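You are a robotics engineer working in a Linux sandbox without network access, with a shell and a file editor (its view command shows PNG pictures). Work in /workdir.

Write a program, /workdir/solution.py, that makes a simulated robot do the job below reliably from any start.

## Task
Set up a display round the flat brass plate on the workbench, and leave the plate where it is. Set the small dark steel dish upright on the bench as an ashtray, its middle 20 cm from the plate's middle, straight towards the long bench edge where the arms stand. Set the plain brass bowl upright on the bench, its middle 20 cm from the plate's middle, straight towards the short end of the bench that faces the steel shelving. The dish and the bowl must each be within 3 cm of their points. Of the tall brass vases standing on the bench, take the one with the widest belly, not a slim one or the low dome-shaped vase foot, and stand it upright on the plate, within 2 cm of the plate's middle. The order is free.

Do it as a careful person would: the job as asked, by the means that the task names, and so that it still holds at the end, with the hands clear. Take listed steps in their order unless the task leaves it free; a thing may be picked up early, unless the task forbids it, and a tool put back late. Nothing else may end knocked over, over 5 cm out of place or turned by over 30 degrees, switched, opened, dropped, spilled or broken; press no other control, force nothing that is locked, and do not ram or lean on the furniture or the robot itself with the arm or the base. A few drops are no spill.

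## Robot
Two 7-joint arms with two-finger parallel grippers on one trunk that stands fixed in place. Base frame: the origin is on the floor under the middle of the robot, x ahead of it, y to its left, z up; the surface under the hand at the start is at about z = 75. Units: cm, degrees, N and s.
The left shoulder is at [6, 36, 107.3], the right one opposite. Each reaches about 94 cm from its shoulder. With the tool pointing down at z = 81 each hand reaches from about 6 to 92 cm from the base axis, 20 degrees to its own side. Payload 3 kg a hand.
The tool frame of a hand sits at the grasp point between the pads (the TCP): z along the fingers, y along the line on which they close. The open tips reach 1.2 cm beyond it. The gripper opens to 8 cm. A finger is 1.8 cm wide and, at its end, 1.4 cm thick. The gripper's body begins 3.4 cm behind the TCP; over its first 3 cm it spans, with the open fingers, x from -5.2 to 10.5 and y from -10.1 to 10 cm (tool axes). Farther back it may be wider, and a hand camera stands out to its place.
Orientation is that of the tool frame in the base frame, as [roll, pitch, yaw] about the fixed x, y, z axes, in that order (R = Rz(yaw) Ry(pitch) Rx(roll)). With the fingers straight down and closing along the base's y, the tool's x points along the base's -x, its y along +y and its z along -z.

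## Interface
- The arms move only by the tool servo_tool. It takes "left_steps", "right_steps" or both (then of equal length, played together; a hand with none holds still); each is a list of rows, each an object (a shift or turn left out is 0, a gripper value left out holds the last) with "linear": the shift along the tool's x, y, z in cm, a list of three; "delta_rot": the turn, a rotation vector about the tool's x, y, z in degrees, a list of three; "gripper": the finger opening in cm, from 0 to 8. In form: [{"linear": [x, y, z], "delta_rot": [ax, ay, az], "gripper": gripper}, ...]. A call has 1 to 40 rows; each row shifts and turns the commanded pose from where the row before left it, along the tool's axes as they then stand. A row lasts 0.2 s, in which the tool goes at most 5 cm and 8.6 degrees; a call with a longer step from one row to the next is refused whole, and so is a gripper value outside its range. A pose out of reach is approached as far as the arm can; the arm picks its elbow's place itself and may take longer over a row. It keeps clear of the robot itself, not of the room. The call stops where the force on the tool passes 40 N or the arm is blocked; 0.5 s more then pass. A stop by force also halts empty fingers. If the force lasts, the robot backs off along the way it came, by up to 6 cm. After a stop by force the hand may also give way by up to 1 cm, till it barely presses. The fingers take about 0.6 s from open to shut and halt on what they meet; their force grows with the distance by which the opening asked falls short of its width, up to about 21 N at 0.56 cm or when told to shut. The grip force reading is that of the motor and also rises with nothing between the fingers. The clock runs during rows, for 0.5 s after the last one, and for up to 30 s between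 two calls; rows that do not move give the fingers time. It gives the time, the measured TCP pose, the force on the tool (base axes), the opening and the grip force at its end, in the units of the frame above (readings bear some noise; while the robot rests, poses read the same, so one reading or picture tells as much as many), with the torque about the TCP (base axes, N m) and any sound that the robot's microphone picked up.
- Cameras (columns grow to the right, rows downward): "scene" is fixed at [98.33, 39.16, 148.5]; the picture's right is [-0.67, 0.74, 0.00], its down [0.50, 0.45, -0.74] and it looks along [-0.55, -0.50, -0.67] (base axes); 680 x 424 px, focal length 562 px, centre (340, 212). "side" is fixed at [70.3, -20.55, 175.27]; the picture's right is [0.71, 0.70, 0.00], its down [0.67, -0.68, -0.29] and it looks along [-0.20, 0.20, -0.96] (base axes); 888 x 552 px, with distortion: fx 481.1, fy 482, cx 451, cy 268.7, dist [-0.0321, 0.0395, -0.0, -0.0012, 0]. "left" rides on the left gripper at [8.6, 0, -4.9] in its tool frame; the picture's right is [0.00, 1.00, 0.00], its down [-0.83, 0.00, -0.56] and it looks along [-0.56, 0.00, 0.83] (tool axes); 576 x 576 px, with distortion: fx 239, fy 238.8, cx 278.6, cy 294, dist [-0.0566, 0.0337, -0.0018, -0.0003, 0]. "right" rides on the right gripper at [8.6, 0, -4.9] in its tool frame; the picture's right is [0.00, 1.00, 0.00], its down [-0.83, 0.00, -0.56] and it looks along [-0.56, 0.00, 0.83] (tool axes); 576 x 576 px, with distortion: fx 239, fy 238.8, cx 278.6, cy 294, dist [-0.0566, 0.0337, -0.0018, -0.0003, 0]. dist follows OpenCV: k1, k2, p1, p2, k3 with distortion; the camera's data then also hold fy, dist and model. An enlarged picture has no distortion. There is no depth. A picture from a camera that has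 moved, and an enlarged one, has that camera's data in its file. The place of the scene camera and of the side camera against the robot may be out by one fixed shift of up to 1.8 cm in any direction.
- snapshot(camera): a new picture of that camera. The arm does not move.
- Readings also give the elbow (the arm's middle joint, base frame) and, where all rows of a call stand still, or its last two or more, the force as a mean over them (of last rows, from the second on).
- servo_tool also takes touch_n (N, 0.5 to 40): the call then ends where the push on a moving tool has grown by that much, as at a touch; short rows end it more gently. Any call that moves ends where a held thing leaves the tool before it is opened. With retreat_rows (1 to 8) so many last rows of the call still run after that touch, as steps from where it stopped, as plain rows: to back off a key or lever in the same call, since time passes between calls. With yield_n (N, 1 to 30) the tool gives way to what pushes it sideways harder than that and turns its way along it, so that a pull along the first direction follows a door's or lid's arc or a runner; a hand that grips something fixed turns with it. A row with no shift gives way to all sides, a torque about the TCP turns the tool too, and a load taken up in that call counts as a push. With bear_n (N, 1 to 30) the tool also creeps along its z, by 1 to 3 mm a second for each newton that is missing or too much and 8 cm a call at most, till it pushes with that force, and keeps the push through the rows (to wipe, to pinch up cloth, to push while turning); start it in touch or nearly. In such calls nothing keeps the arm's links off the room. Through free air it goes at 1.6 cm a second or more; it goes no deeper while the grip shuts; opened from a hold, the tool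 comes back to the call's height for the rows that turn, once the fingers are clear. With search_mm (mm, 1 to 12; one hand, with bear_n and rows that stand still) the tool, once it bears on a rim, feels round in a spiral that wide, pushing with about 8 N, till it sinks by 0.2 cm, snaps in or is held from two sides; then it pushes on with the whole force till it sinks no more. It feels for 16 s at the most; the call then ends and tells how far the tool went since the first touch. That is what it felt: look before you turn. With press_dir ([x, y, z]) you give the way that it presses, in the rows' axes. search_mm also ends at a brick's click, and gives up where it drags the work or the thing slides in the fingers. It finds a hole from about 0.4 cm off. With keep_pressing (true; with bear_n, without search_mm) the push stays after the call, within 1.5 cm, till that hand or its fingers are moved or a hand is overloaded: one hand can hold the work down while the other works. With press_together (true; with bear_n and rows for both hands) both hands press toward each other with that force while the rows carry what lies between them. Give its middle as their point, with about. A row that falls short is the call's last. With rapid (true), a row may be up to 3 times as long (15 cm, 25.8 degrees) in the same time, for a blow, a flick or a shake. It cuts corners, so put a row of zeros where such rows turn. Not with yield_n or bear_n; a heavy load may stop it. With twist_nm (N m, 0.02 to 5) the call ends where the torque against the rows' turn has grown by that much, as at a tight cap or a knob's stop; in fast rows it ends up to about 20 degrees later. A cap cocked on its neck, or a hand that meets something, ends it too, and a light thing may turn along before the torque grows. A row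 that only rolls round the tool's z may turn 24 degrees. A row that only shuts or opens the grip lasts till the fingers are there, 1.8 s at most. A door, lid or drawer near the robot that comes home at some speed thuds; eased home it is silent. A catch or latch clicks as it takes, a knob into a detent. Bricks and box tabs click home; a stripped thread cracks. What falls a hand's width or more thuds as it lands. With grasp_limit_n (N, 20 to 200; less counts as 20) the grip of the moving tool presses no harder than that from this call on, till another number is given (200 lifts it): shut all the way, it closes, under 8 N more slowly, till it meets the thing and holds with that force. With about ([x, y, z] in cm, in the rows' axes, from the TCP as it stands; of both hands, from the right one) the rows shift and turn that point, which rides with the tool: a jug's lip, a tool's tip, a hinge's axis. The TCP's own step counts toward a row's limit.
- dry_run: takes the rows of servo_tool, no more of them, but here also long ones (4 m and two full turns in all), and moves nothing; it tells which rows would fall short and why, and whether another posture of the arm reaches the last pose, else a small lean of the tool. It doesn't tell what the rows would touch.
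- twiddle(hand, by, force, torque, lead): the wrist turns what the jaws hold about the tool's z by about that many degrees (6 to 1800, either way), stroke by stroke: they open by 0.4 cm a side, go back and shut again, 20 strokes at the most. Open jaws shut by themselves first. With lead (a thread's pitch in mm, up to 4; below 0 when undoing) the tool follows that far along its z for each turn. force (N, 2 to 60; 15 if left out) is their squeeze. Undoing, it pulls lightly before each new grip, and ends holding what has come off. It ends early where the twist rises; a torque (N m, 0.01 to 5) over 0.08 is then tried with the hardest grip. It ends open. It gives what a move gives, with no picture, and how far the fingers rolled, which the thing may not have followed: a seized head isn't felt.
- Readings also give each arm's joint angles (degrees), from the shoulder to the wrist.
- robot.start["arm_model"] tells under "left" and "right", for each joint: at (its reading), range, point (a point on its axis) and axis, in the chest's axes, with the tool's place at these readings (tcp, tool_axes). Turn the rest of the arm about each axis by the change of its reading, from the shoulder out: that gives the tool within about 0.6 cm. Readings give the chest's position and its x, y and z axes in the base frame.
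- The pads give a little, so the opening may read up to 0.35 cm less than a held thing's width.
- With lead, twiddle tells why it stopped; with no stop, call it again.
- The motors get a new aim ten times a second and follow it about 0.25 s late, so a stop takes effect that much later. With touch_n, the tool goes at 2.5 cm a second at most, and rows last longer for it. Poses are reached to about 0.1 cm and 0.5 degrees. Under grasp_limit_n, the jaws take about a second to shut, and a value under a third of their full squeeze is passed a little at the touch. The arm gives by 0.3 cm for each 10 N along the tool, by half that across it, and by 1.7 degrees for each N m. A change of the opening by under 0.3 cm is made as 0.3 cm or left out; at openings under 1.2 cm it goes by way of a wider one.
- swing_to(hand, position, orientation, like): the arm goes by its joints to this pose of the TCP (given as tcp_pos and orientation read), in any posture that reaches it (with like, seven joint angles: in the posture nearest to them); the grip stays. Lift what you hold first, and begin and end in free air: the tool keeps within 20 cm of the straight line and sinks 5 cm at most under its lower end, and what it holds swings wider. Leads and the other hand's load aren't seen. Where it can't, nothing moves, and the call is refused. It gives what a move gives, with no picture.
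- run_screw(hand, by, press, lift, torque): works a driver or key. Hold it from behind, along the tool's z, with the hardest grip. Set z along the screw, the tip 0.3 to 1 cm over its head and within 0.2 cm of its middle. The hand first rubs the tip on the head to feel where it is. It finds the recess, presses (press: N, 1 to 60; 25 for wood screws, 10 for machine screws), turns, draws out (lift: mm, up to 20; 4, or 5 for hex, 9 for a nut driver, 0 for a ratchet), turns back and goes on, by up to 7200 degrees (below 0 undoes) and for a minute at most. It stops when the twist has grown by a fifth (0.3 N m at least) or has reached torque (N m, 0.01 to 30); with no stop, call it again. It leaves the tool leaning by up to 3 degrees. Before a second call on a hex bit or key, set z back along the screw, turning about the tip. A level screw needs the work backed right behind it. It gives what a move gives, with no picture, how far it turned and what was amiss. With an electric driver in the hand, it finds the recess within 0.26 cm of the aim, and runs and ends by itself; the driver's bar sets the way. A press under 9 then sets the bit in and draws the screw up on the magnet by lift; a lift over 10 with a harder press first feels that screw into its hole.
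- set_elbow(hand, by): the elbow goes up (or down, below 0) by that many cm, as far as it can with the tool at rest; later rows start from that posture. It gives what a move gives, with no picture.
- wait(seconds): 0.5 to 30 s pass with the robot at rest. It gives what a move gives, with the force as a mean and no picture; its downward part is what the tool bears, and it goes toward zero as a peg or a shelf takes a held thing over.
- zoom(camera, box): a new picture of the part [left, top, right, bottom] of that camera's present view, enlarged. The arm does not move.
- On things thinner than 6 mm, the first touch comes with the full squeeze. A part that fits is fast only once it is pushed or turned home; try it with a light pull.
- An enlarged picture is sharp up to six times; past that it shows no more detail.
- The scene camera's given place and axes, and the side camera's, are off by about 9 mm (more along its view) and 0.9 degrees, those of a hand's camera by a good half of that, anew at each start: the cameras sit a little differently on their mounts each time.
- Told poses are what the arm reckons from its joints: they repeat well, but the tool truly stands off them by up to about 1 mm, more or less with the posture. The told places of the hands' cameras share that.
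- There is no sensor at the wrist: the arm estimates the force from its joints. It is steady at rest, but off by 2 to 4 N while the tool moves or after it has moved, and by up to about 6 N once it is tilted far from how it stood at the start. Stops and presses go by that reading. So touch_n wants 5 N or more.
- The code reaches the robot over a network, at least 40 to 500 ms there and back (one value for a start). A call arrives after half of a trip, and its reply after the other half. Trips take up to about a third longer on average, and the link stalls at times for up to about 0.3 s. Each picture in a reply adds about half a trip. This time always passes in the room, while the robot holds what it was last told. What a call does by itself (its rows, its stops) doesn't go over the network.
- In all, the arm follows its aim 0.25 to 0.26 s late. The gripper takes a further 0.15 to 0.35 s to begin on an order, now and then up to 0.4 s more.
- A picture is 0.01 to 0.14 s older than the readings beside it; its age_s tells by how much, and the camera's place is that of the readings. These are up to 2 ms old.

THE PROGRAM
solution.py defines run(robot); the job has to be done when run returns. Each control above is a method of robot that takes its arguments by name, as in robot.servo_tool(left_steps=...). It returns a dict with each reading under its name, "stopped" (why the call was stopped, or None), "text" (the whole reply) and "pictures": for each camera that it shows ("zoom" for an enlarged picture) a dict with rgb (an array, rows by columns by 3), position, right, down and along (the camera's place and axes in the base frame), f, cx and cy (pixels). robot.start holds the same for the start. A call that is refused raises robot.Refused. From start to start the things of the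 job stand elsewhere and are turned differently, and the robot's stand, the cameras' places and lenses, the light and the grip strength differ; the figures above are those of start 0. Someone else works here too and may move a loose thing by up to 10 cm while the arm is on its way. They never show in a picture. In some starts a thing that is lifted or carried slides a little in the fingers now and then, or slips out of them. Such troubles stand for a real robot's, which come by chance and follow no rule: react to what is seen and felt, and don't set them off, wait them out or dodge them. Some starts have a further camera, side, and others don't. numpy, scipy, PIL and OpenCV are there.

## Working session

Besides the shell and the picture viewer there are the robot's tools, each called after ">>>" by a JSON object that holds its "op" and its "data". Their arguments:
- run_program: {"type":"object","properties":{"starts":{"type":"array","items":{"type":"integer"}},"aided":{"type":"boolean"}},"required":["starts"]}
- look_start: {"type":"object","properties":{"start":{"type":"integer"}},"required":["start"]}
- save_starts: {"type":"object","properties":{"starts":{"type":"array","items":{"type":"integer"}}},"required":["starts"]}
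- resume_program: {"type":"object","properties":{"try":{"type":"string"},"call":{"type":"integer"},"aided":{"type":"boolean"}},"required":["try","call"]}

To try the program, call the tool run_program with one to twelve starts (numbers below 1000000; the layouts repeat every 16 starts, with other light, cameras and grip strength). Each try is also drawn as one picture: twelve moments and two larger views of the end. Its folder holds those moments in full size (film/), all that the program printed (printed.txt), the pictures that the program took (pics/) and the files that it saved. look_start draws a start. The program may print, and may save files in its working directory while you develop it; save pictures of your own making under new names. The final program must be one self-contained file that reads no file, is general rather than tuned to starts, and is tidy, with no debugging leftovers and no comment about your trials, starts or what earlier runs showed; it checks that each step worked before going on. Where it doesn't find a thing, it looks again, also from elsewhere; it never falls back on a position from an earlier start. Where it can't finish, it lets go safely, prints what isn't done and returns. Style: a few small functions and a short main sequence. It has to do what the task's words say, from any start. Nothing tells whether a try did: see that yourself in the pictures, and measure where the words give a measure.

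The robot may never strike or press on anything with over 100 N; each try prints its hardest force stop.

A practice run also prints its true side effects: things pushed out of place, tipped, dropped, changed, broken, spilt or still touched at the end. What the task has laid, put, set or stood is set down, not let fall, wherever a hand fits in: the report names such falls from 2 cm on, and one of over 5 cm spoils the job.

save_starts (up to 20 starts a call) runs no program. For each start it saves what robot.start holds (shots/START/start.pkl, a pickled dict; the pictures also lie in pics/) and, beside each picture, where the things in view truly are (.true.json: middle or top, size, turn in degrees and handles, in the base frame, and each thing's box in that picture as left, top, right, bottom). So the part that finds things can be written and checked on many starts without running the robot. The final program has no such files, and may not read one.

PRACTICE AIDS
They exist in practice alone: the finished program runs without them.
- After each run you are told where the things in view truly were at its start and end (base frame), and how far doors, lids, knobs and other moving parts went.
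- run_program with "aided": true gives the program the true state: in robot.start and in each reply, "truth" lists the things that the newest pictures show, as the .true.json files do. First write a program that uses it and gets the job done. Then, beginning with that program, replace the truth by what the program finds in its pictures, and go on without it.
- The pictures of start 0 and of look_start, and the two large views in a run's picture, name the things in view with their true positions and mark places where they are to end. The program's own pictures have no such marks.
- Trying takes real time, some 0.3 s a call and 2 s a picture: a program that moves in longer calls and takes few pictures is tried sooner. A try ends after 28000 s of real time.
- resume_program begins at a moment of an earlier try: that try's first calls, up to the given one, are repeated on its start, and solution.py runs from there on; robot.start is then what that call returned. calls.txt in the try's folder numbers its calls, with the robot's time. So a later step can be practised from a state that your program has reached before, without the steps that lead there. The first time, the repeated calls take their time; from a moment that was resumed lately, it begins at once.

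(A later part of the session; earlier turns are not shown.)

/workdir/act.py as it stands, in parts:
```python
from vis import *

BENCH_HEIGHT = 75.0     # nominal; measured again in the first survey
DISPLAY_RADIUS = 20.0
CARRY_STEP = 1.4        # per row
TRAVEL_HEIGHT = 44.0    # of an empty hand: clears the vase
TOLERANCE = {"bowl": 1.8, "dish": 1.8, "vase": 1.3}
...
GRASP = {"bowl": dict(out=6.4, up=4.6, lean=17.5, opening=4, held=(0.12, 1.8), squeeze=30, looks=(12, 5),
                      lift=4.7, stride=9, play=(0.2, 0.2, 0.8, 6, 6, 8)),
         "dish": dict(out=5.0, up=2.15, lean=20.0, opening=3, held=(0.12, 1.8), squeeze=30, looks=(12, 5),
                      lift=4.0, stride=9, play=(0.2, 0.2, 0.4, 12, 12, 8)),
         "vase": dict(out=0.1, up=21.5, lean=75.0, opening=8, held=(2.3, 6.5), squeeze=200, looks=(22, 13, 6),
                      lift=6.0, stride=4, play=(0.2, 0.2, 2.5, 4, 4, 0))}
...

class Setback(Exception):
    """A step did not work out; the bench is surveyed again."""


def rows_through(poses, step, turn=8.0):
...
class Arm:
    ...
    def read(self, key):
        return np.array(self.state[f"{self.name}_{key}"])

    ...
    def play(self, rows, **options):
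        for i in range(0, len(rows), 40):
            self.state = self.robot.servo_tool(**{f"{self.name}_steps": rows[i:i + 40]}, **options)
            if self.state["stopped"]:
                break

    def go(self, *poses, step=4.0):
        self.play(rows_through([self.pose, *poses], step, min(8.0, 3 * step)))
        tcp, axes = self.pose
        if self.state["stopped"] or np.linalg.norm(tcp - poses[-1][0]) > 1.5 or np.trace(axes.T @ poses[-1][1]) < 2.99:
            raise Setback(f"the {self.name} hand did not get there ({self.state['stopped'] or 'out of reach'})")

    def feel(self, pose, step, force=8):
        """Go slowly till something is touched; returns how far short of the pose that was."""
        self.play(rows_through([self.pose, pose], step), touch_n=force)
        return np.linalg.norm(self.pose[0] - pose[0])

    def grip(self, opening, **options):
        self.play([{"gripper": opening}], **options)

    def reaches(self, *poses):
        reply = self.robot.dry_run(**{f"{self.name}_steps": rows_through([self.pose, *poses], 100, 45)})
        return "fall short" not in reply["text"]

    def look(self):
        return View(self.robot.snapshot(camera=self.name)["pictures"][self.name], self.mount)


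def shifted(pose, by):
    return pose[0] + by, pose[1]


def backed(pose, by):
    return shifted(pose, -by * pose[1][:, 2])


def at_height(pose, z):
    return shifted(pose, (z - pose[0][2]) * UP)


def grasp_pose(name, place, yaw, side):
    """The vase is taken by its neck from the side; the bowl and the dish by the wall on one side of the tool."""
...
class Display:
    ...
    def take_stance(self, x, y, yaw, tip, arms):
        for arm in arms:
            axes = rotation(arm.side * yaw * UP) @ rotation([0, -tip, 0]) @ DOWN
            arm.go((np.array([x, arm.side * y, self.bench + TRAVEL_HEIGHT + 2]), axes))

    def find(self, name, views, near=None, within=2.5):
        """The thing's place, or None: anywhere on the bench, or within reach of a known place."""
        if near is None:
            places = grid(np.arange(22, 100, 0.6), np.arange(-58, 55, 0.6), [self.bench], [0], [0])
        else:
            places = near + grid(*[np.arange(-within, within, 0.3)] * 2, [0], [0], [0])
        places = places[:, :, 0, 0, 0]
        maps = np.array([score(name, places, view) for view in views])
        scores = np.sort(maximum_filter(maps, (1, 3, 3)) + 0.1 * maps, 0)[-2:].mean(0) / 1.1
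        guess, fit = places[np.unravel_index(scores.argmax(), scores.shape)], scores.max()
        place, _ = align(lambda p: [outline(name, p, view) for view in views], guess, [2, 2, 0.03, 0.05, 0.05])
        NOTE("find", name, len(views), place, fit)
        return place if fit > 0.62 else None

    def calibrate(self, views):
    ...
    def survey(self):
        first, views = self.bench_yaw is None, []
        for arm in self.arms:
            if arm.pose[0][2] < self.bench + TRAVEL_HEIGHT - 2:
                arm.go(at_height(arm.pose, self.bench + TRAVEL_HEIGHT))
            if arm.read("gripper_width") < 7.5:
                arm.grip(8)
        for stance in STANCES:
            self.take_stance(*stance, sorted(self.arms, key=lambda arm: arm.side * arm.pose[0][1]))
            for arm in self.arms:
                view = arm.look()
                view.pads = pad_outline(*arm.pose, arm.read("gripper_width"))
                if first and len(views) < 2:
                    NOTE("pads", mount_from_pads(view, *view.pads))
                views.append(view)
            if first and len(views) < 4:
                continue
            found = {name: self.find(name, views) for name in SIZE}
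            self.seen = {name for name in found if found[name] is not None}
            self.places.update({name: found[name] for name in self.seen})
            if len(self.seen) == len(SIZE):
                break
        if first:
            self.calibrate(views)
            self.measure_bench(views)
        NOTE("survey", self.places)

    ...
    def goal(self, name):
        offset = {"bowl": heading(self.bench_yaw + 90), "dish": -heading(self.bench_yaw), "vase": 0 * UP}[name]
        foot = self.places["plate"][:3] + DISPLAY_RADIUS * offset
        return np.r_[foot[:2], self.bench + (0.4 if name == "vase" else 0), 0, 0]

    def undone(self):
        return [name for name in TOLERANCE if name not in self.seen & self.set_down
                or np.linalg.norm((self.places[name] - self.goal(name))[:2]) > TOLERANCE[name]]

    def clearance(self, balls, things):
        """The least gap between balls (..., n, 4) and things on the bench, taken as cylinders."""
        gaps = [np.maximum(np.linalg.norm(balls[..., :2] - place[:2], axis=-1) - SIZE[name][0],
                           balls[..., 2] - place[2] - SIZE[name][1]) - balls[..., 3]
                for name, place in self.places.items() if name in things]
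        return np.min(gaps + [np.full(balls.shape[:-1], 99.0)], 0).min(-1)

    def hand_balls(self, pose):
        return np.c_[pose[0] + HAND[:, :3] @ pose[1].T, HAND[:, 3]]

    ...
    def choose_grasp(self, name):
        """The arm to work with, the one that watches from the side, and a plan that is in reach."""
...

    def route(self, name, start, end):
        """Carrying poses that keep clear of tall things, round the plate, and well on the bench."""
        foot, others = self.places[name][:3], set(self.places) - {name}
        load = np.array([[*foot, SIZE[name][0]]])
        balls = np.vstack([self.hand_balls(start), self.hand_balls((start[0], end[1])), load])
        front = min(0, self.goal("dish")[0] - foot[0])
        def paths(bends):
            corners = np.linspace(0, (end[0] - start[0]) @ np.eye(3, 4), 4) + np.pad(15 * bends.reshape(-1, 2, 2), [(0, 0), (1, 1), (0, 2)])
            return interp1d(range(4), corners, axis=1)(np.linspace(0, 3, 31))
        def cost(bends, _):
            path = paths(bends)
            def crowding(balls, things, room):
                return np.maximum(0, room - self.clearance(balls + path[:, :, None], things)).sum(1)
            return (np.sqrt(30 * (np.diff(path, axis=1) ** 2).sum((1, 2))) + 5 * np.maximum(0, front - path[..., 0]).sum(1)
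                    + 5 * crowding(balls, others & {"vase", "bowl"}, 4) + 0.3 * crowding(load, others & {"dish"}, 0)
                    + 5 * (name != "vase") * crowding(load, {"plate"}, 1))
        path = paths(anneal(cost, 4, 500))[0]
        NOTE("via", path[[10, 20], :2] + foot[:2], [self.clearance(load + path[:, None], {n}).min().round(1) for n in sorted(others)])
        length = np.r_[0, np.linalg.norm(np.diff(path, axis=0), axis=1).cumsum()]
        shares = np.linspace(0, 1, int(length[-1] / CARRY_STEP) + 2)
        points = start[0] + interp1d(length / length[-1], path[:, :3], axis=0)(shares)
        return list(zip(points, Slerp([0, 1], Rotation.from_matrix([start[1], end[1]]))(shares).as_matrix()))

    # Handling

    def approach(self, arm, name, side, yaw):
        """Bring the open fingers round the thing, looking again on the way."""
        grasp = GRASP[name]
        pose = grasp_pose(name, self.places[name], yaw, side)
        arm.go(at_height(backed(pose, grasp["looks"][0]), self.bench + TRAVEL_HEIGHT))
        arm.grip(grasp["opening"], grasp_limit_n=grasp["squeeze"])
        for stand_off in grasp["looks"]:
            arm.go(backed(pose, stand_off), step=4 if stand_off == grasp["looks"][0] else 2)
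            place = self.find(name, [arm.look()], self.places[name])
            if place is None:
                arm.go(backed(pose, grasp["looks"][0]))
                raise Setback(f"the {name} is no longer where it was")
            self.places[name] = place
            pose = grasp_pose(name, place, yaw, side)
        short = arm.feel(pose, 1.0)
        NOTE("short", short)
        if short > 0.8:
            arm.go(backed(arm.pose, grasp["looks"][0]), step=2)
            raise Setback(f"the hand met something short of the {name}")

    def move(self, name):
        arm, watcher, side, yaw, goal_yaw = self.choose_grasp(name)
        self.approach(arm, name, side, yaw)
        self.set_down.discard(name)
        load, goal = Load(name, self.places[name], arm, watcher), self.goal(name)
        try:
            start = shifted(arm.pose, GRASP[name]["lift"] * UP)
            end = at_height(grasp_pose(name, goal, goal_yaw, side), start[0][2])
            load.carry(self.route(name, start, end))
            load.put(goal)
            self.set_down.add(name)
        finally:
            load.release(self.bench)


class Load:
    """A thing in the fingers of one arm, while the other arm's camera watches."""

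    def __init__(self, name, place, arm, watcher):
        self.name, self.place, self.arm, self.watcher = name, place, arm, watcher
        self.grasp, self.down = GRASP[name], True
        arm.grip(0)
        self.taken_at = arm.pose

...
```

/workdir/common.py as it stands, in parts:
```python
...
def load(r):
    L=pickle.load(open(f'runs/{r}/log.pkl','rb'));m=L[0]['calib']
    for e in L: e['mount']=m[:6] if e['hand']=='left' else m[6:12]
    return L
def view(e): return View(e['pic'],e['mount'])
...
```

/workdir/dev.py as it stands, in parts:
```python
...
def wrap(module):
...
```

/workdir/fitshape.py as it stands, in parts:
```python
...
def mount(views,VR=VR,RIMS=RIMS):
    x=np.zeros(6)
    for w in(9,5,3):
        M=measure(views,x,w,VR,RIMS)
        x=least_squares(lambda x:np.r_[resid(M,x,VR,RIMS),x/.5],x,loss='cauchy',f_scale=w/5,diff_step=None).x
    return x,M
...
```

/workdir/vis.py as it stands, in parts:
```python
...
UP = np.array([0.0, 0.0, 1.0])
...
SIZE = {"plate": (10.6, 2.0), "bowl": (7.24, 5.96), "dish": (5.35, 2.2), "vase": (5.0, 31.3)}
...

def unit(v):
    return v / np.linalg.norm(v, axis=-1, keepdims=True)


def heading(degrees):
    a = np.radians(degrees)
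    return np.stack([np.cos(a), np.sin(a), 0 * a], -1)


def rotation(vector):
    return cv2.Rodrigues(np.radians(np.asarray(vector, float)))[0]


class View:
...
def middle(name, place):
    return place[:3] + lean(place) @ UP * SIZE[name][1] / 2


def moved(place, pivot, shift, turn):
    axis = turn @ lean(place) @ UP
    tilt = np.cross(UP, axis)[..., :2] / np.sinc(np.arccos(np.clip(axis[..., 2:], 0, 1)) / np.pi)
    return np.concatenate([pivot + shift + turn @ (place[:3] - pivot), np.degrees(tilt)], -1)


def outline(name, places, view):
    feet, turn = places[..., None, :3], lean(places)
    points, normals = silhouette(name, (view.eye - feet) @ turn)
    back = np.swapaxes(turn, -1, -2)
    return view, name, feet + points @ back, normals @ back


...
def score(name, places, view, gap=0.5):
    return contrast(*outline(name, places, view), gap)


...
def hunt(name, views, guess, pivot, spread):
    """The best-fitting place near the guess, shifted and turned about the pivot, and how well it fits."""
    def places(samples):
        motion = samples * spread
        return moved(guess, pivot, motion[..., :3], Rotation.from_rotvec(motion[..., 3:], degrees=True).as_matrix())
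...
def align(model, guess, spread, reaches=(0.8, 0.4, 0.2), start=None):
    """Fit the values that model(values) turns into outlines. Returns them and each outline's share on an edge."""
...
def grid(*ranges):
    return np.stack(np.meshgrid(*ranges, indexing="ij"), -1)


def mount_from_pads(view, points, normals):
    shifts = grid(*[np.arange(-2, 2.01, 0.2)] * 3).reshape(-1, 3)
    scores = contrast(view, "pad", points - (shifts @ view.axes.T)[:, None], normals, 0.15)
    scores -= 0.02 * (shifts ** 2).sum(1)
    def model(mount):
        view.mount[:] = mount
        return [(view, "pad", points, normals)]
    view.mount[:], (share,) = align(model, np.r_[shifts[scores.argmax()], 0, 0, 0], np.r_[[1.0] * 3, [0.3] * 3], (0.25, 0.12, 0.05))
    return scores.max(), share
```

```bash
cd /workdir && cat dev.py faults.py solution.py rep.py common.py
```

```text
"""Development wrapper: logs every call, picture and the truth; the program never sees the truth."""
import sys,pickle,builtins,time,traceback,numpy as np
sys.path.insert(0,'/workdir')
np.set_printoptions(precision=2,suppress=True,linewidth=250)
NAMES={'dish':'dark steel dish','bowl':'plain brass bowl','plate':'plain brass plate','vase':'wide brass vase'}
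FAULT=AFTER=None
class Spy:
    def __init__(s,robot):
        s.r=robot;s.start=robot.start;s.Refused=robot.Refused;s.f=open('log.txt','w');s.pics=[];s.T={};s.n=0;s.last=robot.start;s.note_truth(robot.start)
    def holding(s,k):
        return any(s.last[h+'_grasp_force']>10 and np.linalg.norm(np.subtract(s.last[h+'_tcp_pos'],s.T[k]['centre']))<22 for h in('left','right')) and k!='plate' and k==getattr(s,'cur',None)
    def w(s,*a): print(*a,file=s.f,flush=True)
    def note_truth(s,r):
        for t in r.get('truth',[]):
            for k,n in NAMES.items():
                if t['name']==n:
                    o=s.T.get(k)
                    if o and not s.holding(k) and (np.linalg.norm(np.subtract(o['centre'],t['centre']))>.35 or abs(o['tilt']-t['tilt'])>2): s.w('      TRUE',k,o['centre'],'->',t['centre'],'tilt',t['tilt'],t['foot_top_z'])
                    s.T[k]=t
    def __getattr__(s,name):
        def call(**kw):
            if FAULT: kw=FAULT(s,name,kw) or kw
            r=getattr(s.r,name)(**kw);s.n+=1
            if name=='snapshot':
                s.note_truth(r);s.pics.append(dict(n=s.n,hand=kw['camera'],pic=r['pictures'][kw['camera']],truth=dict(s.T),state={k:v for k,v in s.last.items() if k not in('truth','text','pictures','arm_model')}))
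                s.w(s.n,'snap',kw['camera'],len(s.pics)-1)
            elif name=='dry_run': s.w(s.n,'dry',r['text'][:150])
            else:
                s.last=r;h='left' if 'left_steps' in kw or kw.get('hand')=='left' else 'right'
                s.w(s.n,r['t'],name[:5],h,len(kw.get(h+'_steps',[])),r[h+'_tcp_pos'],'q',np.round(r[h+'_joint angles']).astype(int).tolist(),'F',r[h+'_ft_force'],'w',r[h+'_gripper_width'],r[h+'_grasp_force'],'STOP '+r['stopped'][:160] if r['stopped'] else '',*['SOUND '+l for l in r['text'].split('\n') if 'sound' in l or 'heard' in l or 'thud' in l])
            if AFTER: r=AFTER(s,name,kw,r) or r
            return r
        return call
    def note(s,tag,*a):
        if tag=='track':
            s.tracked=(a[0],a[1])
            s.pics[-1]['track']=(a[0],a[4]);a=a[:4]
            if a[0] in s.T:
                import vis
                c=a[1][:3]+vis.lean(a[1])@vis.UP*vis.SIZE[a[0]][1]/2
                a=a+('ERR',c-s.T[a[0]]['centre'],'tilt',s.T[a[0]]['tilt'])
        if tag=='plan': s.cur=a[0]
        if tag=='calib': s.pics[0]['calib']=a[0];a=(a[0][12:13],)
        if tag=='find' and a[0] in s.T: a=a+('ERR',a[2][:2]-s.T[a[0]]['centre'][:2])
        if tag=='survey' and s.T: a=[f"{k} {v[:2]-s.T[k]['centre'][:2]}" for k,v in a[0].items() if k in s.T]
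        s.w('   ',tag,*[round(float(x),2) if isinstance(x,(float,np.floating)) else x for x in a])
def wrap(module):
    def run(robot):
        spy=Spy(robot);builtins.NOTE=spy.note;t=time.process_time()
        def pr(*a): builtins.print(*a);spy.w('PRINT',*a)
        module.print=pr
        try: module.run(spy)
        finally: pickle.dump(spy.pics,open('log.pkl','wb'));spy.w('cpu',time.process_time()-t)
    return run
import numpy as np,dev
def drop_on(what,over,dist):
    """Let go of `what` once, where it passes within dist of `over`."""
    def after(s,name,kw,r):
        if name!='servo_tool' or getattr(s,'dropped',0) or getattr(s,'tracked',[0])[0]!=what: return
        h='left' if 'left_steps' in kw else 'right'
        if r[h+'_grasp_force']<10 or 'touch_n' in kw: return
        from scipy.spatial.transform import Rotation
        R=Rotation.from_euler('xyz',r[h+'_orientation'],degrees=True).as_matrix()
        y=R[:2,1]/np.linalg.norm(R[:2,1]);c=np.array(r[h+'_tcp_pos'][:2])-y*{'bowl':6.4,'dish':5,'vase':0}[what]
        d=np.linalg.norm(c-s.T[over]['centre'][:2])
        if d<dist:
            s.dropped=1;s.w('FAULT drop at',d)
            s.r.servo_tool(**{h+'_steps':[{'gripper':4 if what!='vase' else 8}]})
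            r=s.r.servo_tool(**{h+'_steps':[{'gripper':0}]});s.last=r
            return r
    dev.AFTER=after
import sys; sys.path.insert(0,'/workdir')
import dev, act, faults
faults.drop_on('bowl','dish',9)
def short(robot):
    d=act.Display(robot)
    for _ in range(2):
        try: d.survey(); d.move('bowl'); return
        except act.Setback as e:
            print(e); act.SIZE['x']=0; del act.SIZE['x']
            d.survey()
            for st in act.STANCES:
                d.take_stance(*st,d.arms); [a.look() for a in d.arms]
            return
act.run=short
run = dev.wrap(act)
"""Digest of runs: troubles and final errors (from aided logs)."""
import sys,glob,re,numpy as np
for d in sorted(sum([glob.glob(f'runs/{a}*') for a in sys.argv[1:]],[]),key=lambda s:(s[:8],int(s.split('start')[1].split('_')[0]))):
    L=open(d+'/log.txt').read().split('\n');ev=[]
    last={}
    for l in L:
        if 'PRINT' in l: ev.append('P:'+l[6:70])
        if 'TRUE' in l:
            m=re.search(r'TRUE (\w+) (\[.*?\]) -> (\[.*?\]) tilt (\d+)',l);a,b=eval(m[2]),eval(m[3])
            if np.hypot(a[0]-b[0],a[1]-b[1])>1.2 or m[1]=='plate': ev.append(f'MOVE {m[1]} {a}->{b} t{m[4]}')
        if 'track' in l:
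            n=l.split()[1];v=re.findall(r'\[(.*?)\]',l);dz=float(v[1].split()[2]);t=re.search(r'tilt (\d+)',l)
            if dz<{'dish':-2.1,'bowl':-.8,'vase':-.8}[n] and abs(dz-last.get(n,0))>.8: ev.append(f'slide {n} {dz} t{t[1] if t else "?"}');last[n]=dz
        if 'plan' in l: last={}
    print(d[5:],' | '.join(ev))
import pickle,numpy as np,cv2,sys,glob,re,time,builtins
builtins.NOTE=lambda *a:None
from act import *
np.set_printoptions(precision=2,suppress=True,linewidth=200)
def pose(st,h): return np.array(st[h+'_tcp_pos']),Rotation.from_euler('xyz',st[h+'_orientation'],degrees=True).as_matrix()
def load(r):
    L=pickle.load(open(f'runs/{r}/log.pkl','rb'));m=L[0]['calib']
    for e in L: e['mount']=m[:6] if e['hand']=='left' else m[6:12]
    return L
def view(e): return View(e['pic'],e['mount'])
def draw(e,items,size=576,crop=None,text=''):
    v=view(e);im=e['pic']['rgb'][...,::-1].copy();P=[v.project(outline(n,p,v)[2]) for n,p in items]
    x0=y0=0;s=size/576
    if crop:
        c=np.median(P[0],0);x0,y0=np.clip(c-crop/2,0,576-crop).astype(int);im=im[y0:y0+crop,x0:x0+crop];s=size/crop
    im=cv2.resize(im,(size,size),interpolation=cv2.INTER_CUBIC)
    for Q,col in zip(P,[(0,0,255),(0,255,0),(255,0,0),(255,0,255)]):
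        for q in Q: cv2.circle(im,tuple(np.round((q-[x0,y0])*s).astype(int).tolist()),1,col,-1)
    cv2.putText(im,text,(6,20),0,0.6,(0,255,0),2);return im
def sheet(ims,n,f='v/s.png'):
    ims=ims+[ims[0]*0]*(-len(ims)%n);cv2.imwrite(f,np.vstack([np.hstack(ims[i:i+n]) for i in range(0,len(ims),n)]))
```

```bash
cd /workdir && ls runs | tail -20 && d=$(ls -d runs/011* | head -1) && cut -c1-200 $d/log.txt | tail -40; cat t4.py
```

```text
010_start20
010_start21
010_start22
010_start23
010_start24
010_start25
010_start26
010_start27
010_start28
010_start29
010_start30
010_start31
011_start0
011_start1
011_start10
011_start15
011_start2
011_start5
011_start6
011_start7
22 snap left 6
23 snap right 7
    track bowl [ 54.46 -19.82  79.52   0.94  -0.52] 0.55 [-0.91  0.16 -0.12  0.45 -0.51] ERR [-0.17 -0.07 -0.  ] tilt 1
24 40.3 servo left 10 [43.09, -13.82, 84.34] q [43, 28, 10, 121, 20, 18, 33] F [0.3, 0.6, -3.2] w 0.37 20.9 
25 snap left 8
26 snap right 9
    track bowl [ 41.96 -20.05  79.7   -0.09   0.29] 0.67 [-1.03  0.19 -0.05  0.12  0.1 ] ERR [-0.23 -0.05 -0.02] tilt 0
27 43.8 servo left 10 [37.54, -6.35, 84.38] q [36, 18, 18, 139, 28, 10, 26] F [1.0, 1.0, -2.7] w 0.37 21.5 
28 snap left 10
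29 snap right 11
    track bowl [ 36.52 -12.5   79.73   0.33  -0.28] 0.72 [-0.94  0.25 -0.04  0.34 -0.37] ERR [-0.19 -0.02  0.01] tilt 0
30 47.3 servo left 10 [36.58, 6.16, 84.37] q [16, 8, 31, 154, 51, 10, -2] F [-1.0, 0.3, -3.4] w 0.37 21.1 
31 snap left 12
32 snap right 13
    track bowl [35.64 -0.   79.69  0.05 -0.32] 0.7 [-0.86  0.24 -0.07  0.06 -0.41] ERR [-0.08 -0.01 -0.03] tilt 0
33 50.8 servo left 10 [35.73, 18.66, 84.4] q [7, -3, 27, 165, 64, 18, -27] F [-0.3, 0.8, -2.9] w 0.37 21.4 
34 snap left 14
35 snap right 15
    track bowl [34.81 12.48 79.7  -0.15 -0.53] 0.65 [-0.84  0.23 -0.09 -0.14 -0.62] ERR [-0.11 -0.01 -0.02] tilt 0
36 54.2 servo left 10 [40.4, 27.43, 84.35] q [-3, -2, 17, 162, 52, 22, -34] F [-0.4, 0.6, -2.9] w 0.37 21.6 
37 snap left 16
38 snap right 17
    track bowl [39.55 21.23 79.68 -0.24 -0.58] 0.66 [-0.79  0.21 -0.07 -0.13 -0.47] ERR [ 0.02  0.04 -0.04] tilt 0
39 57.7 servo left 10 [52.21, 31.56, 84.39] q [-7, 12, 10, 143, 34, 29, -27] F [-0.7, 0.3, -3.3] w 0.37 21.4 
40 snap left 18
41 snap right 19
    track bowl [51.34 25.32 79.7  -0.44 -0.06] 0.69 [-0.77  0.17 -0.08 -0.43 -0.25] ERR [-0.07 -0.05 -0.02] tilt 0
42 59.8 servo left 3 [54.81, 32.53, 84.37] q [-7, 15, 9, 138, 31, 30, -26] F [-0.8, 0.7, -3.2] w 0.37 21.2 
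43 snap left 20
44 snap right 21
    track bowl [53.97 26.3  79.66 -0.41 -0.27] 0.67 [-0.75  0.18 -0.1  -0.4  -0.46] ERR [ 0.05 -0.07 -0.06] tilt 0
45 61.7 servo left 2 [55.68, 32.29, 84.33] q [-7, 16, 8, 136, 30, 31, -25] F [-0.1, 0.5, -2.5] w 0.37 21.0 
46 65.1 servo left 13 [55.75, 32.43, 79.7] q [-8, 23, 10, 135, 33, 26, -29] F [0.3, 1.3, -2.5] w 0.37 21.4 STOP stopped in row 13 (left hand): the force on the tool changed by as much as was asked; th
    short 0.54
47 snap left 22
48 snap right 23
    track bowl [54.82 26.19 75.05 -0.36 -0.2 ] 0.65 [-0.83  0.17 -0.05 -0.25 -0.39] ERR [-0.09 -0.09  0.03] tilt 0
49 67.4 servo left 1 [55.7, 32.37, 79.71] q [-8, 23, 10, 135, 33, 26, -29] F [0.7, 0.5, 0.1] w 3.98 0.1 
50 69.7 servo left 8 [55.76, 36.57, 93.04] q [-10, 5, 5, 135, 25, 44, -23] F [0.5, 0.6, 0.4] w 3.98 0.1 
cpu 13.645452566
# offline check of plans and routes on the 16 layouts
import builtins,pickle,json,glob,sys
builtins.NOTE=lambda *a: print('   ',*a)
from act import *
import dev
class R: pass
for k in range(16):
    r=R();r.start=pickle.load(open(f'shots/{k}/start.pkl','rb'))
    d=Display(r);d.bench_yaw=0
    for f in glob.glob(f'shots/{k}/pics/*.true.json'):
        J=json.load(open(f));J=J if isinstance(J,list) else J.get('things',J)
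        for t in J:
            for n,full in dev.NAMES.items():
                if t['name']==full: d.places[n]=np.r_[t['centre'][:2],75,0,0]
    print(k,end=' ')
    for name in TOLERANCE:
        P=[(d.plans(a,name)[0],a.name) for a in d.arms]
        (c,side,yaw,gy),an=min(P)
        st=shifted(grasp_pose(name,d.places[name],yaw,side),4.7*UP);en=at_height(grasp_pose(name,d.goal(name),gy,side),st[0][2])
        builtins.NOTE=lambda *a: print('  ',name,an,round(c,1),side,yaw,gy,'via',a[1].round(0).tolist(),dict(zip(sorted(set(SIZE)-{name}),map(float,a[2]))),end=' ')
        if name=='bowl': print(len(d.route(name,st,en)))
        d.places[name]=d.goal(name)
```

```bash
cd /workdir && cat > t7.py <<'E'
# offline: could a shifted thing be told from single views taken while handling?
from common import *
import os
class D: bench=75
rows=[]
for d in sorted(glob.glob('runs/010*')):
    L=load(d[5:])
    for i,e in enumerate(L):
        if i<4: continue
        v=view(e)
        for n,t in e['truth'].items():
            z=t['foot_top_z'][0]
            if z>75.6: continue
            p=np.r_[t['centre'][:2],75,0,0]
            s0=float(score(n,p,v))
            P=(p+grid(*[np.arange(-11,11,0.4)]*2,[0],[0],[0]))[:,:,0,0,0]
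            S=score(n,P,v);far=np.linalg.norm((P-p)[...,:2],axis=-1)>2
            rows.append((d[5:],i,e['hand'],n,s0,S[~far].max(),S[far].max(),'track' in e or 'track' in L[min(i+1,len(L)-1)]))
pickle.dump(rows,open('v/t7.pkl','wb'))
for n in SIZE:
    for tr in (0,1):
        R=np.array([r[4:7] for r in rows if r[3]==n and r[7]==tr])
        print(n,tr,len(R),'near pct',np.percentile(R[:,1],[5,25,50,75]),'far max',np.sort(R[:,2])[-5:],'far max when near<.5',np.sort(R[R[:,1]<.5,2])[-5:])
E
time python3 t7.py
```

```text
plate 0 165 near pct [0.37 0.7  0.8  0.96] far max [0.66 0.68 0.78 0.79 0.84] far max when near<.5 [0.39 0.45 0.47 0.48 0.48]
plate 1 424 near pct [0.   0.12 0.63 0.85] far max [0.65 0.68 0.68 0.68 0.72] far max when near<.5 [0.47 0.47 0.49 0.51 0.68]
bowl 0 165 near pct [0.   0.77 0.93 0.95] far max [0.76 0.77 0.78 0.79 0.82] far max when near<.5 [0.47 0.5  0.57 0.58 0.58]
bowl 1 272 near pct [0.   0.06 0.69 0.81] far max [0.7  0.7  0.71 0.71 0.71] far max when near<.5 [0.51 0.52 0.53 0.55 0.6 ]
dish 0 165 near pct [0.   0.38 0.87 0.89] far max [0.71 0.77 0.77 0.79 0.8 ] far max when near<.5 [0.39 0.41 0.41 0.42 0.47]
dish 1 366 near pct [0.   0.   0.76 0.88] far max [0.79 0.79 0.8  0.8  0.81] far max when near<.5 [0.51 0.54 0.56 0.57 0.59]
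vase 0 165 near pct [0.28 0.6  0.8  0.89] far max [0.87 0.87 0.89 0.9  0.9 ] far max when near<.5 [0.44 0.45 0.45 0.48 0.63]
vase 1 284 near pct [0.   0.29 0.65 0.86] far max [0.83 0.84 0.84 0.84 0.84] far max when near<.5 [0.51 0.51 0.54 0.55 0.6 ]
real	1m13.509s
user	1m10.296s
sys	0m3.281s
```

```bash
cd /workdir && cp act.py act_v2.py && python3 - <<'E'
s=open('act.py').read()
def rep(a,b):
    global s
    assert s.count(a)==1,(s.count(a),a)
    s=s.replace(a,b)

rep('''    def feel(self, pose, step, force=8):
        """Go slowly till something is touched; returns how far short of the pose that was."""
        self.play(rows_through([self.pose, pose], step), touch_n=force)
''','''    def travel(self, pose):
        """Go to a pose in free air, by way of another posture if the straight way is out of reach."""
        if not self.reaches(pose):
            angles = Rotation.from_matrix(pose[1]).as_euler("xyz", degrees=True)
            self.state = self.robot.swing_to(hand=self.name, position=pose[0].tolist(), orientation=angles.tolist(),
                                             like=self.robot.start[f"{self.name}_joint angles"])
        self.go(pose)

    def feel(self, pose, step):
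        """Go slowly till something is touched; returns how far short of the pose that was."""
        self.play(rows_through([self.pose, pose], step), touch_n=8)
''')
rep('''            arm.go((np.array([x, arm.side * y, self.bench + TRAVEL_HEIGHT + 2]), axes))''',
    '''            arm.travel((np.array([x, arm.side * y, self.bench + TRAVEL_HEIGHT + 2]), axes))''')
rep('''    def find(self, name, views, near=None, within=2.5):
        """The thing's place, or None: anywhere on the bench, or within reach of a known place."""''',
'''    def find(self, name, views, near=None, within=2.5, least=0.62):
        """The thing's place, or None: anywhere on the bench, or close to a known place."""''')
rep('''        guess, fit = places[np.unravel_index(scores.argmax(), scores.shape)], scores.max()
        place, _ = align(lambda p: [outline(name, p, view) for view in views], guess, [2, 2, 0.03, 0.05, 0.05])
        NOTE("find", name, len(views), place, fit)
        return place if fit > 0.62 else None
''','''        if scores.max() < least:
            NOTE("miss", name, len(views), scores.max(), within)
            return None
        guess = places[np.unravel_index(scores.argmax(), scores.shape)]
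        place, _ = align(lambda p: [outline(name, p, view) for view in views], guess, [2, 2, 0.03, 0.05, 0.05])
        NOTE("find", name, len(views), place, scores.max())
        return place

    def notice(self, views, but=None):
        """Follow the things that someone has shifted since they were seen; tells whether there are any."""
        changed = False
        for name, old in list(self.places.items()):
            if name == but or max(score(name, old, view) for view in views) > 0.45:
                continue
            for view in views:
                place = self.find(name, [view], old, within=11, least=0.72)
                if place is not None and np.linalg.norm(place - old) > 2:
                    self.places[name], changed = place, True
                    NOTE("SHIFTED", name, old, place)
        return changed
''')
rep('''                    NOTE("pads", mount_from_pads(view, *view.pads))''','''                    mount_from_pads(view, *view.pads)''')
rep('''    def clearance(self, balls, things):''','''    def next_thing(self):
        """The first thing still to be set that has been seen and whose goal is free."""
        for name in self.undone():
            if name in self.seen and "plate" in self.places:
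                room = np.array([[*self.goal(name)[:3], SIZE[name][0]]])
                if self.clearance(room, set(TOLERANCE) - {name}) > 0:
                    return name
        return None

    def clearance(self, balls, things):''')
rep('''    def route(self, name, start, end):
        """Carrying poses that keep clear of tall things, round the plate, and well on the bench."""
        foot, others = self.places[name][:3], set(self.places) - {name}
        load = np.array([[*foot, SIZE[name][0]]])
        balls = np.vstack([self.hand_balls(start), self.hand_balls((start[0], end[1])), load])
        front = min(0, self.goal("dish")[0] - foot[0])
''','''    def route(self, name, foot, start, end):
        """Level carrying poses that keep clear of tall things, round the plate, and well on the bench."""
        others, load = set(self.places) - {name}, np.array([[*foot[:2], self.bench, SIZE[name][0]]])
        balls = np.vstack([self.hand_balls(start), self.hand_balls((start[0], end[1])), load])
        front, end = min(0, self.goal("dish")[0] - foot[0]), at_height(end, start[0][2])
''')
rep('''.as_matrix()))

    # Handling''','''.as_matrix()))[1:]

    # Handling''')
a=s.index('    def approach(self');b=s.index('class Load:')
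s=s[:a]+'''    def approach(self, arm, name, side, yaw):
        """Bring the open fingers round the thing, looking again on the way."""
        grasp = GRASP[name]
        pose = grasp_pose(name, self.places[name], yaw, side)
        clear = backed(pose, grasp["looks"][0])
        arm.go(at_height(clear, self.bench + TRAVEL_HEIGHT))
        arm.grip(grasp["opening"], grasp_limit_n=grasp["squeeze"])
        if self.notice([each.look() for each in self.arms]):
            raise Setback("something has been shifted")
        for stand_off in grasp["looks"]:
            arm.go(backed(pose, stand_off), step=4 if stand_off == grasp["looks"][0] else 2)
            view = arm.look()
            place = self.find(name, [view], self.places[name])
            if place is None or self.notice([view], but=name):
                arm.go(clear)
                raise Setback("something has been shifted")
            self.places[name] = place
            pose = grasp_pose(name, place, yaw, side)
        if arm.feel(pose, 1.0) > 0.8:
            arm.go(clear, step=2)
            raise Setback(f"the hand met something short of the {name}")

    def deliver(self, load, side, yaw):
        """Carry the load over its goal, stride by stride; the way is planned anew if something has been shifted."""
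        name, stride, way = load.name, load.grasp["stride"], None
        while True:
            if self.notice(load.locate(), but=name) or way is None:
                way = self.route(name, load.place, load.arm.pose, grasp_pose(name, self.goal(name), yaw, side))
            if not way:
                return
            load.carry(way[:stride])
            way = way[stride:]

    def move(self, name):
        arm, watcher, side, yaw, goal_yaw = self.choose_grasp(name)
        self.approach(arm, name, side, yaw)
        self.set_down.discard(name)
        load = Load(name, self.places[name], arm, watcher)
        try:
            load.lift()
            self.deliver(load, side, goal_yaw)
            load.put(self.goal(name))
            self.set_down.add(name)
        finally:
            load.release(self.bench)


class Load:
    """A thing in the fingers of one arm, while the other arm's camera watches."""

    def __init__(self, name, place, arm, watcher):
        self.name, self.grasp, self.arm, self.watcher = name, GRASP[name], arm, watcher
        arm.grip(0)
        self.place, self.taken_from, self.taken_at = place, place, arm.pose
        self.down, self.way_back = True, []

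    @property
    def held(self):
        return self.grasp["held"][0] < self.arm.read("gripper_width") < self.grasp["held"][1]

    def as_taken(self):
        """Where the thing is if it has not moved in the fingers."""
        (tcp, axes), (old_tcp, old_axes) = self.arm.pose, self.taken_at
        return moved(self.taken_from, old_tcp, tcp - old_tcp, axes @ old_axes.T)

    def locate(self):
        """See how the thing hangs in the fingers; returns the views."""
        if not self.held:
            raise Setback(f"the {self.name} has left the fingers")
        views = [self.arm.look(), self.watcher.look()]
        place, fit = hunt(self.name, views, self.as_taken(), self.arm.pose[0], self.grasp["play"])
        NOTE("track", self.name, place, fit, place - self.as_taken(), self.as_taken())
        self.place = place if fit > 0.48 else self.as_taken()
        return views

    def lift(self):
        if not self.held:
            raise Setback(f"the fingers missed the {self.name}")
        self.down = False
        self.arm.go(shifted(self.arm.pose, self.grasp["lift"] * UP), step=0.7)

    def carry(self, way):
        """Go from pose to pose, higher by as much as the thing has slid down in the fingers."""
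        height = self.taken_at[0][2] + self.grasp["lift"] + max(0, self.as_taken()[2] - self.place[2] - 0.5)
        self.way_back.insert(0, self.arm.pose)
        self.arm.go(*[at_height(pose, height) for pose in [self.arm.pose, *way]], step=1.1 * CARRY_STEP)

    def lower(self, surface):
        """Sink till two touches agree, or till the thing must be down."""
        floor = shifted(self.arm.pose, (surface - 0.5 - self.as_taken()[2]) * UP)
        left = self.arm.feel(floor, 0.4)
        while left > 0.8 and left - (left := self.arm.feel(floor, 0.2)) > 0.5:
            pass
        NOTE("short", left)
        self.down = True

    def put(self, goal):
        """Bring the foot over the goal and lower it; the vase has to stand there straight before it is let go."""
        self.way_back = []
        for _ in range(4):
            tcp, axes = self.arm.pose
            share = max(0, 1 - 2 / (np.hypot(*self.place[3:]) + 1e-6)) if self.name == "vase" else 0
            turn = rotation([*-share * self.place[3:], 0])
            miss = goal[:3] - middle(self.name, moved(self.place, tcp, 0, turn))
            self.arm.go((tcp + miss * [1, 1, 0], turn @ axes), step=0.7)
            self.lower(goal[2])
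            self.locate()
            if self.name != "vase" or np.hypot(*self.place[3:]) < 5 and np.linalg.norm((self.place - goal)[:2]) < 1.5:
                return
            self.down = False
            self.arm.go(shifted(self.arm.pose, 2.5 * UP), step=0.7)
            self.locate()
        raise Setback(f"the {self.name} would not stand straight")

    def release(self, surface):
        """Let go and draw back. A thing that is still on its way is first set down where it came from."""
        if self.held and not self.down:
            way = [at_height(pose, self.arm.pose[0][2]) for pose in self.way_back]
            self.arm.play(rows_through([self.arm.pose, *way], CARRY_STEP, 4))
            self.lower(surface)
        self.arm.grip(self.grasp["opening"])
        self.arm.go(backed(self.arm.pose, 14), step=2)


def run(robot):
    display = Display(robot)
    for rounds_left in reversed(range(ROUNDS)):
        try:
            display.survey()
            name = display.next_thing()
            if name is None or not rounds_left:
                break
            display.move(name)
        except (Setback, robot.Refused) as setback:
            print("Setback:", setback)
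    if display.undone():
        print("Not in place:", ", ".join(display.undone()))
'''
rep('''CARRY_STEP = 1.4 ''','''ROUNDS = 14             # of looking and moving one thing
CARRY_STEP = 1.4 ''')
open('act.py','w').write(s)
v=open('vis.py').read()
v=v.replace('''    view.mount[:], (share,) = align(model, np.r_[shifts[scores.argmax()], 0, 0, 0], np.r_[[1.0] * 3, [0.3] * 3], (0.25, 0.12, 0.05))
    return scores.max(), share''','''    view.mount[:], _ = align(model, np.r_[shifts[scores.argmax()], 0, 0, 0], np.r_[[1.0] * 3, [0.3] * 3], (0.25, 0.12, 0.05))''')
open('vis.py','w').write(v)
E
cat > t8.py <<'E'
# offline: false alarms and hits of notice()
from common import *
import act
rng=np.random.default_rng(0)
class R: start=pickle.load(open('shots/0/start.pkl','rb'))
fa=n=0;hit={k:[0,0,0] for k in SIZE}
for d in sorted(glob.glob('runs/010*'))+sorted(glob.glob('runs/009*')):
    L=load(d[5:]);D=Display(R);D.bench=L[0]['calib'][12]
    for i,e in enumerate(L):
        if i<4: continue
        pair='track' in e
        if i+1<len(L) and 'track' in L[i+1]: continue
        V=[view(L[i-1]),view(e)] if pair else [view(e)]
        held=e['track'][0] if pair else None
        true={k:np.r_[t['centre'][:2]+rng.normal(size=2)*.25,D.bench,0,0] for k,t in e['truth'].items()}
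        D.places=dict(true);n+=1
        if D.notice(V,but=held):
            fa+=1;print('false',d,i,pair,{k:(D.places[k]-true[k])[:2] for k in true if D.places[k] is not true[k]},flush=True)
        if pair and i%3==0:
            for k in set(SIZE)-{held}:
                D.places={k:true[k]+np.r_[heading(rng.uniform(0,360))*rng.uniform(4,10),0,0]}
                if D.notice(V): hit[k][0 if np.linalg.norm(D.places[k]-true[k])<1.5 else 2]+=1
                else: hit[k][1]+=1
print(fa,n,hit)
E
time python3 t8.py
```

```text
false runs/010_start21 7 True {'dish': array([-1.26, -1.59])}
1 679 {'plate': [99, 27, 0], 'bowl': [69, 6, 0], 'dish': [100, 1, 1], 'vase': [64, 11, 0]}
real	1m50.036s
user	1m40.544s
sys	0m9.353s
```

```bash
cd /workdir && sed -i 's/np.linalg.norm(place - old) > 2:/np.linalg.norm(place - old) > 2.5:/' act.py && cat > build.py <<'E'
"""Merge vis.py and act.py into a self-contained solution.py."""
import re
head='''"""Set out a display round the brass plate: the bowl and the dish beside it, the wide-bellied vase on it.

Things are found by fitting their outlines to the pictures of both hand cameras. One arm moves a thing while the
other watches it, and the bench is surveyed again after every move and every setback.
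"""
'''
v=open('vis.py').read();a=open('act.py').read().replace('from vis import *\n\n','')
consts,rest=a.split('\n\n\nclass Setback',1)
vh,vrest=v.split('\n\n\ndef unit',1)
s=head+vh+'\n'+consts+'\n\n\ndef unit'+vrest+'\n\nclass Setback'+rest
s=''.join(l for l in s.splitlines(True) if not l.strip().startswith('NOTE('))
assert 'NOTE' not in s
open('solution.py','w').write(s)
print(len(s.splitlines()),'lines, longest',max(map(len,s.splitlines())))
E
cat > solution.py <<'E'
import sys; sys.path.insert(0,'/workdir')
import dev, act, numpy as np
from vis import heading
count={}
def nth(k):
    count[k]=count.get(k,0)+1;return count[k]
_carry=act.Load.carry;_deliver=act.Display.deliver;_reaches=act.Arm.reaches;_approach=act.Display.approach;_travel=act.Arm.travel
def carry(s,way):
    if s.name=='vase' and nth('vasecarry')==4: raise act.Setback('FAULT interrupted')
    _carry(s,way)
def deliver(s,load,side,yaw):
    if load.name in('bowl','vase') and nth('d'+load.name)==(1 if load.name=='bowl' else 2):
        s.places['plate']=s.places['plate']+np.r_[7*heading(np.random.uniform(0,360)),0,0];NOTE('FAULT plate belief')
    _deliver(s,load,side,yaw)
def approach(s,arm,name,side,yaw):
    if name=='dish' and nth('ad')==1:
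        s.places['dish']=s.places['dish']+np.r_[7*heading(np.random.uniform(0,360)),0,0];NOTE('FAULT dish belief')
    _approach(s,arm,name,side,yaw)
def travel(s,pose):
    if nth('t') in(6,7,9):
        s.reaches=lambda *a:False;NOTE('FAULT swing')
    _travel(s,pose);s.__dict__.pop('reaches',None)
act.Load.carry=carry;act.Display.deliver=deliver;act.Display.approach=approach;act.Arm.travel=travel
run = dev.wrap(act)
E
```

```text
(no output)
```

>>> {"op": "run_program", "data": {"starts": [2,7,12,13], "aided": true}}

```text
start 2: the program ran to its end; ended at 268 s after 197 calls; force stops 0; side effects: none; picture: runs/012_start2/film.png
truly, at the start (base frame, cm): dark steel dish middle [41.0, -13.0, 76.1], turned -90.0 degrees; workbench left end top [52.0, -2.0, 75.0], turned -90.0 degrees; plain brass bowl middle [52.0, -24.0, 78.0], turned -90.0 degrees; wide brass vase middle [72.1, -15.5, 90.6], turned -15.0 degrees; plain brass plate middle [63.0, 7.0, 76.0], turned -90.0 degrees; red-banded punch middle [46.1, -37.7, 81.9], turned 45.0 degrees; blue-banded punch middle [46.5, -42.1, 81.9], turned 88.0 degrees; green-banded punch middle [46.5, -46.3, 81.9], turned 143.0 degrees; wooden punch block middle [46.5, -44.0, 77.7], turned -90.0 degrees; wooden-handled scriber middle [54.6, -46.8, 75.6], turned -87.0 degrees
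truly, at the end (base frame, cm): dark steel dish middle [42.9, 6.9, 76.1], turned -90.0 degrees; workbench left end top [52.0, -2.0, 75.0], turned -90.0 degrees; plain brass bowl middle [62.4, 26.8, 78.0], turned -91.0 degrees; wide brass vase middle [62.8, 7.4, 91.0], turned 6.0 degrees; plain brass plate middle [63.0, 7.0, 76.0], turned -90.0 degrees; red-banded punch middle [46.1, -37.7, 81.9], turned 45.0 degrees; blue-banded punch middle [46.5, -42.1, 81.9], turned 88.0 degrees; green-banded punch middle [46.5, -46.3, 81.9], turned 143.0 degrees
Setback: something has been shifted
Setback: FAULT interrupted

start 7: the program ran to its end; ended at 253 s after 191 calls; force stops 0; side effects: none; picture: runs/012_start7/film.png
truly, at the start (base frame, cm): dark steel dish middle [34.8, -2.5, 76.1], turned 156.0 degrees; workbench left end top [47.0, -2.0, 75.0], turned -90.0 degrees; plain brass bowl middle [47.0, -24.0, 78.0], turned -90.0 degrees; wide brass vase middle [72.2, -18.7, 90.6], turned 180.0 degrees; plain brass plate middle [58.2, 0.2, 76.0], turned -90.0 degrees; red-banded punch middle [41.1, -37.7, 81.9], turned 45.0 degrees; blue-banded punch middle [41.5, -42.1, 81.9], turned 88.0 degrees; green-banded punch middle [41.5, -46.3, 81.9], turned 143.0 degrees; wooden-handled scriber middle [49.6, -46.8, 75.6], turned -87.0 degrees; wooden punch block middle [41.5, -44.0, 77.7], turned -90.0 degrees; large brass vase foot middle [77.4, -47.8, 84.8], turned -70.0 degrees
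truly, at the end (base frame, cm): dark steel dish middle [38.4, -0.7, 76.1], turned 154.0 degrees; workbench left end top [47.0, -2.0, 75.0], turned -90.0 degrees; plain brass bowl middle [58.1, 19.8, 78.0], turned -108.0 degrees; wide brass vase middle [58.3, 0.4, 91.0], turned -161.0 degrees; plain brass plate middle [58.2, 0.2, 76.0], turned -90.0 degrees; red-banded punch middle [41.1, -37.7, 81.9], turned 45.0 degrees; blue-banded punch middle [41.5, -42.1, 81.9], turned 88.0 degrees
Setback: something has been shifted
Setback: FAULT interrupted

start 12: the program ran to its end; ended at 283 s after 243 calls; force stops 0; side effects: none; picture: runs/012_start12/film.png
truly, at the start (base frame, cm): dark steel dish middle [37.7, -19.7, 76.1], turned -175.0 degrees; workbench left end top [52.0, 3.0, 75.0], turned -90.0 degrees; plain brass bowl middle [52.0, -19.0, 78.0], turned -90.0 degrees; wide brass vase middle [80.2, -14.6, 90.6], turned -96.0 degrees; plain brass plate middle [62.1, 12.6, 76.0], turned -90.0 degrees; red-banded punch middle [46.1, -32.7, 81.9], turned 45.0 degrees; blue-banded punch middle [46.5, -37.1, 81.9], turned 88.0 degrees; green-banded punch middle [46.5, -41.3, 81.9], turned 143.0 degrees; wooden punch block middle [46.5, -39.0, 77.7], turned -90.0 degrees; wooden-handled scriber middle [54.6, -41.8, 75.6], turned -87.0 degrees
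truly, at the end (base frame, cm): dark steel dish middle [42.1, 12.0, 76.1], turned -175.0 degrees; workbench left end top [52.0, 3.0, 75.0], turned -90.0 degrees; plain brass bowl middle [62.2, 32.4, 78.0], turned -144.0 degrees; wide brass vase middle [61.9, 12.9, 91.0], turned -66.0 degrees; plain brass plate middle [62.1, 12.6, 76.0], turned -90.0 degrees; red-banded punch middle [46.1, -32.7, 81.9], turned 45.0 degrees; blue-banded punch middle [46.5, -37.1, 81.9], turned 88.0 degrees; green-banded punch middle [46.5, -41.3, 81.9], turned 143.0 degrees
Setback: the left hand did not get there (stopped in row 4 (left hand): the held thing left the tool; the commanded pose is now the measured one)
Setback: something has been shifted
Setback: FAULT interrupted

start 13: the program ran to its end; ended at 246 s after 188 calls; force stops 0; side effects: none; picture: runs/012_start13/film.png
truly, at the start (base frame, cm): dark steel dish middle [40.1, 0.4, 76.1], turned -112.0 degrees; workbench left end top [52.0, -2.0, 75.0], turned -90.0 degrees; plain brass bowl middle [52.0, -24.0, 78.0], turned -90.0 degrees; wide brass vase middle [67.0, -16.0, 90.6], turned -120.0 degrees; plain brass plate middle [63.6, 5.3, 76.0], turned -90.0 degrees; red-banded punch middle [46.1, -37.7, 81.9], turned 45.0 degrees; blue-banded punch middle [46.5, -42.1, 81.9], turned 88.0 degrees; green-banded punch middle [46.5, -46.3, 81.9], turned 143.0 degrees
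truly, at the end (base frame, cm): dark steel dish middle [43.7, 4.0, 76.1], turned -115.0 degrees; workbench left end top [52.0, -2.0, 75.0], turned -90.0 degrees; plain brass bowl middle [63.2, 25.0, 78.0], turned -108.0 degrees; wide brass vase middle [63.1, 5.2, 91.0], turned -100.0 degrees; plain brass plate middle [63.6, 5.3, 76.0], turned -90.0 degrees; red-banded punch middle [46.1, -37.7, 81.9], turned 45.0 degrees; blue-banded punch middle [46.5, -42.1, 81.9], turned 88.0 degrees
Setback: something has been shifted
Setback: FAULT interrupted
```

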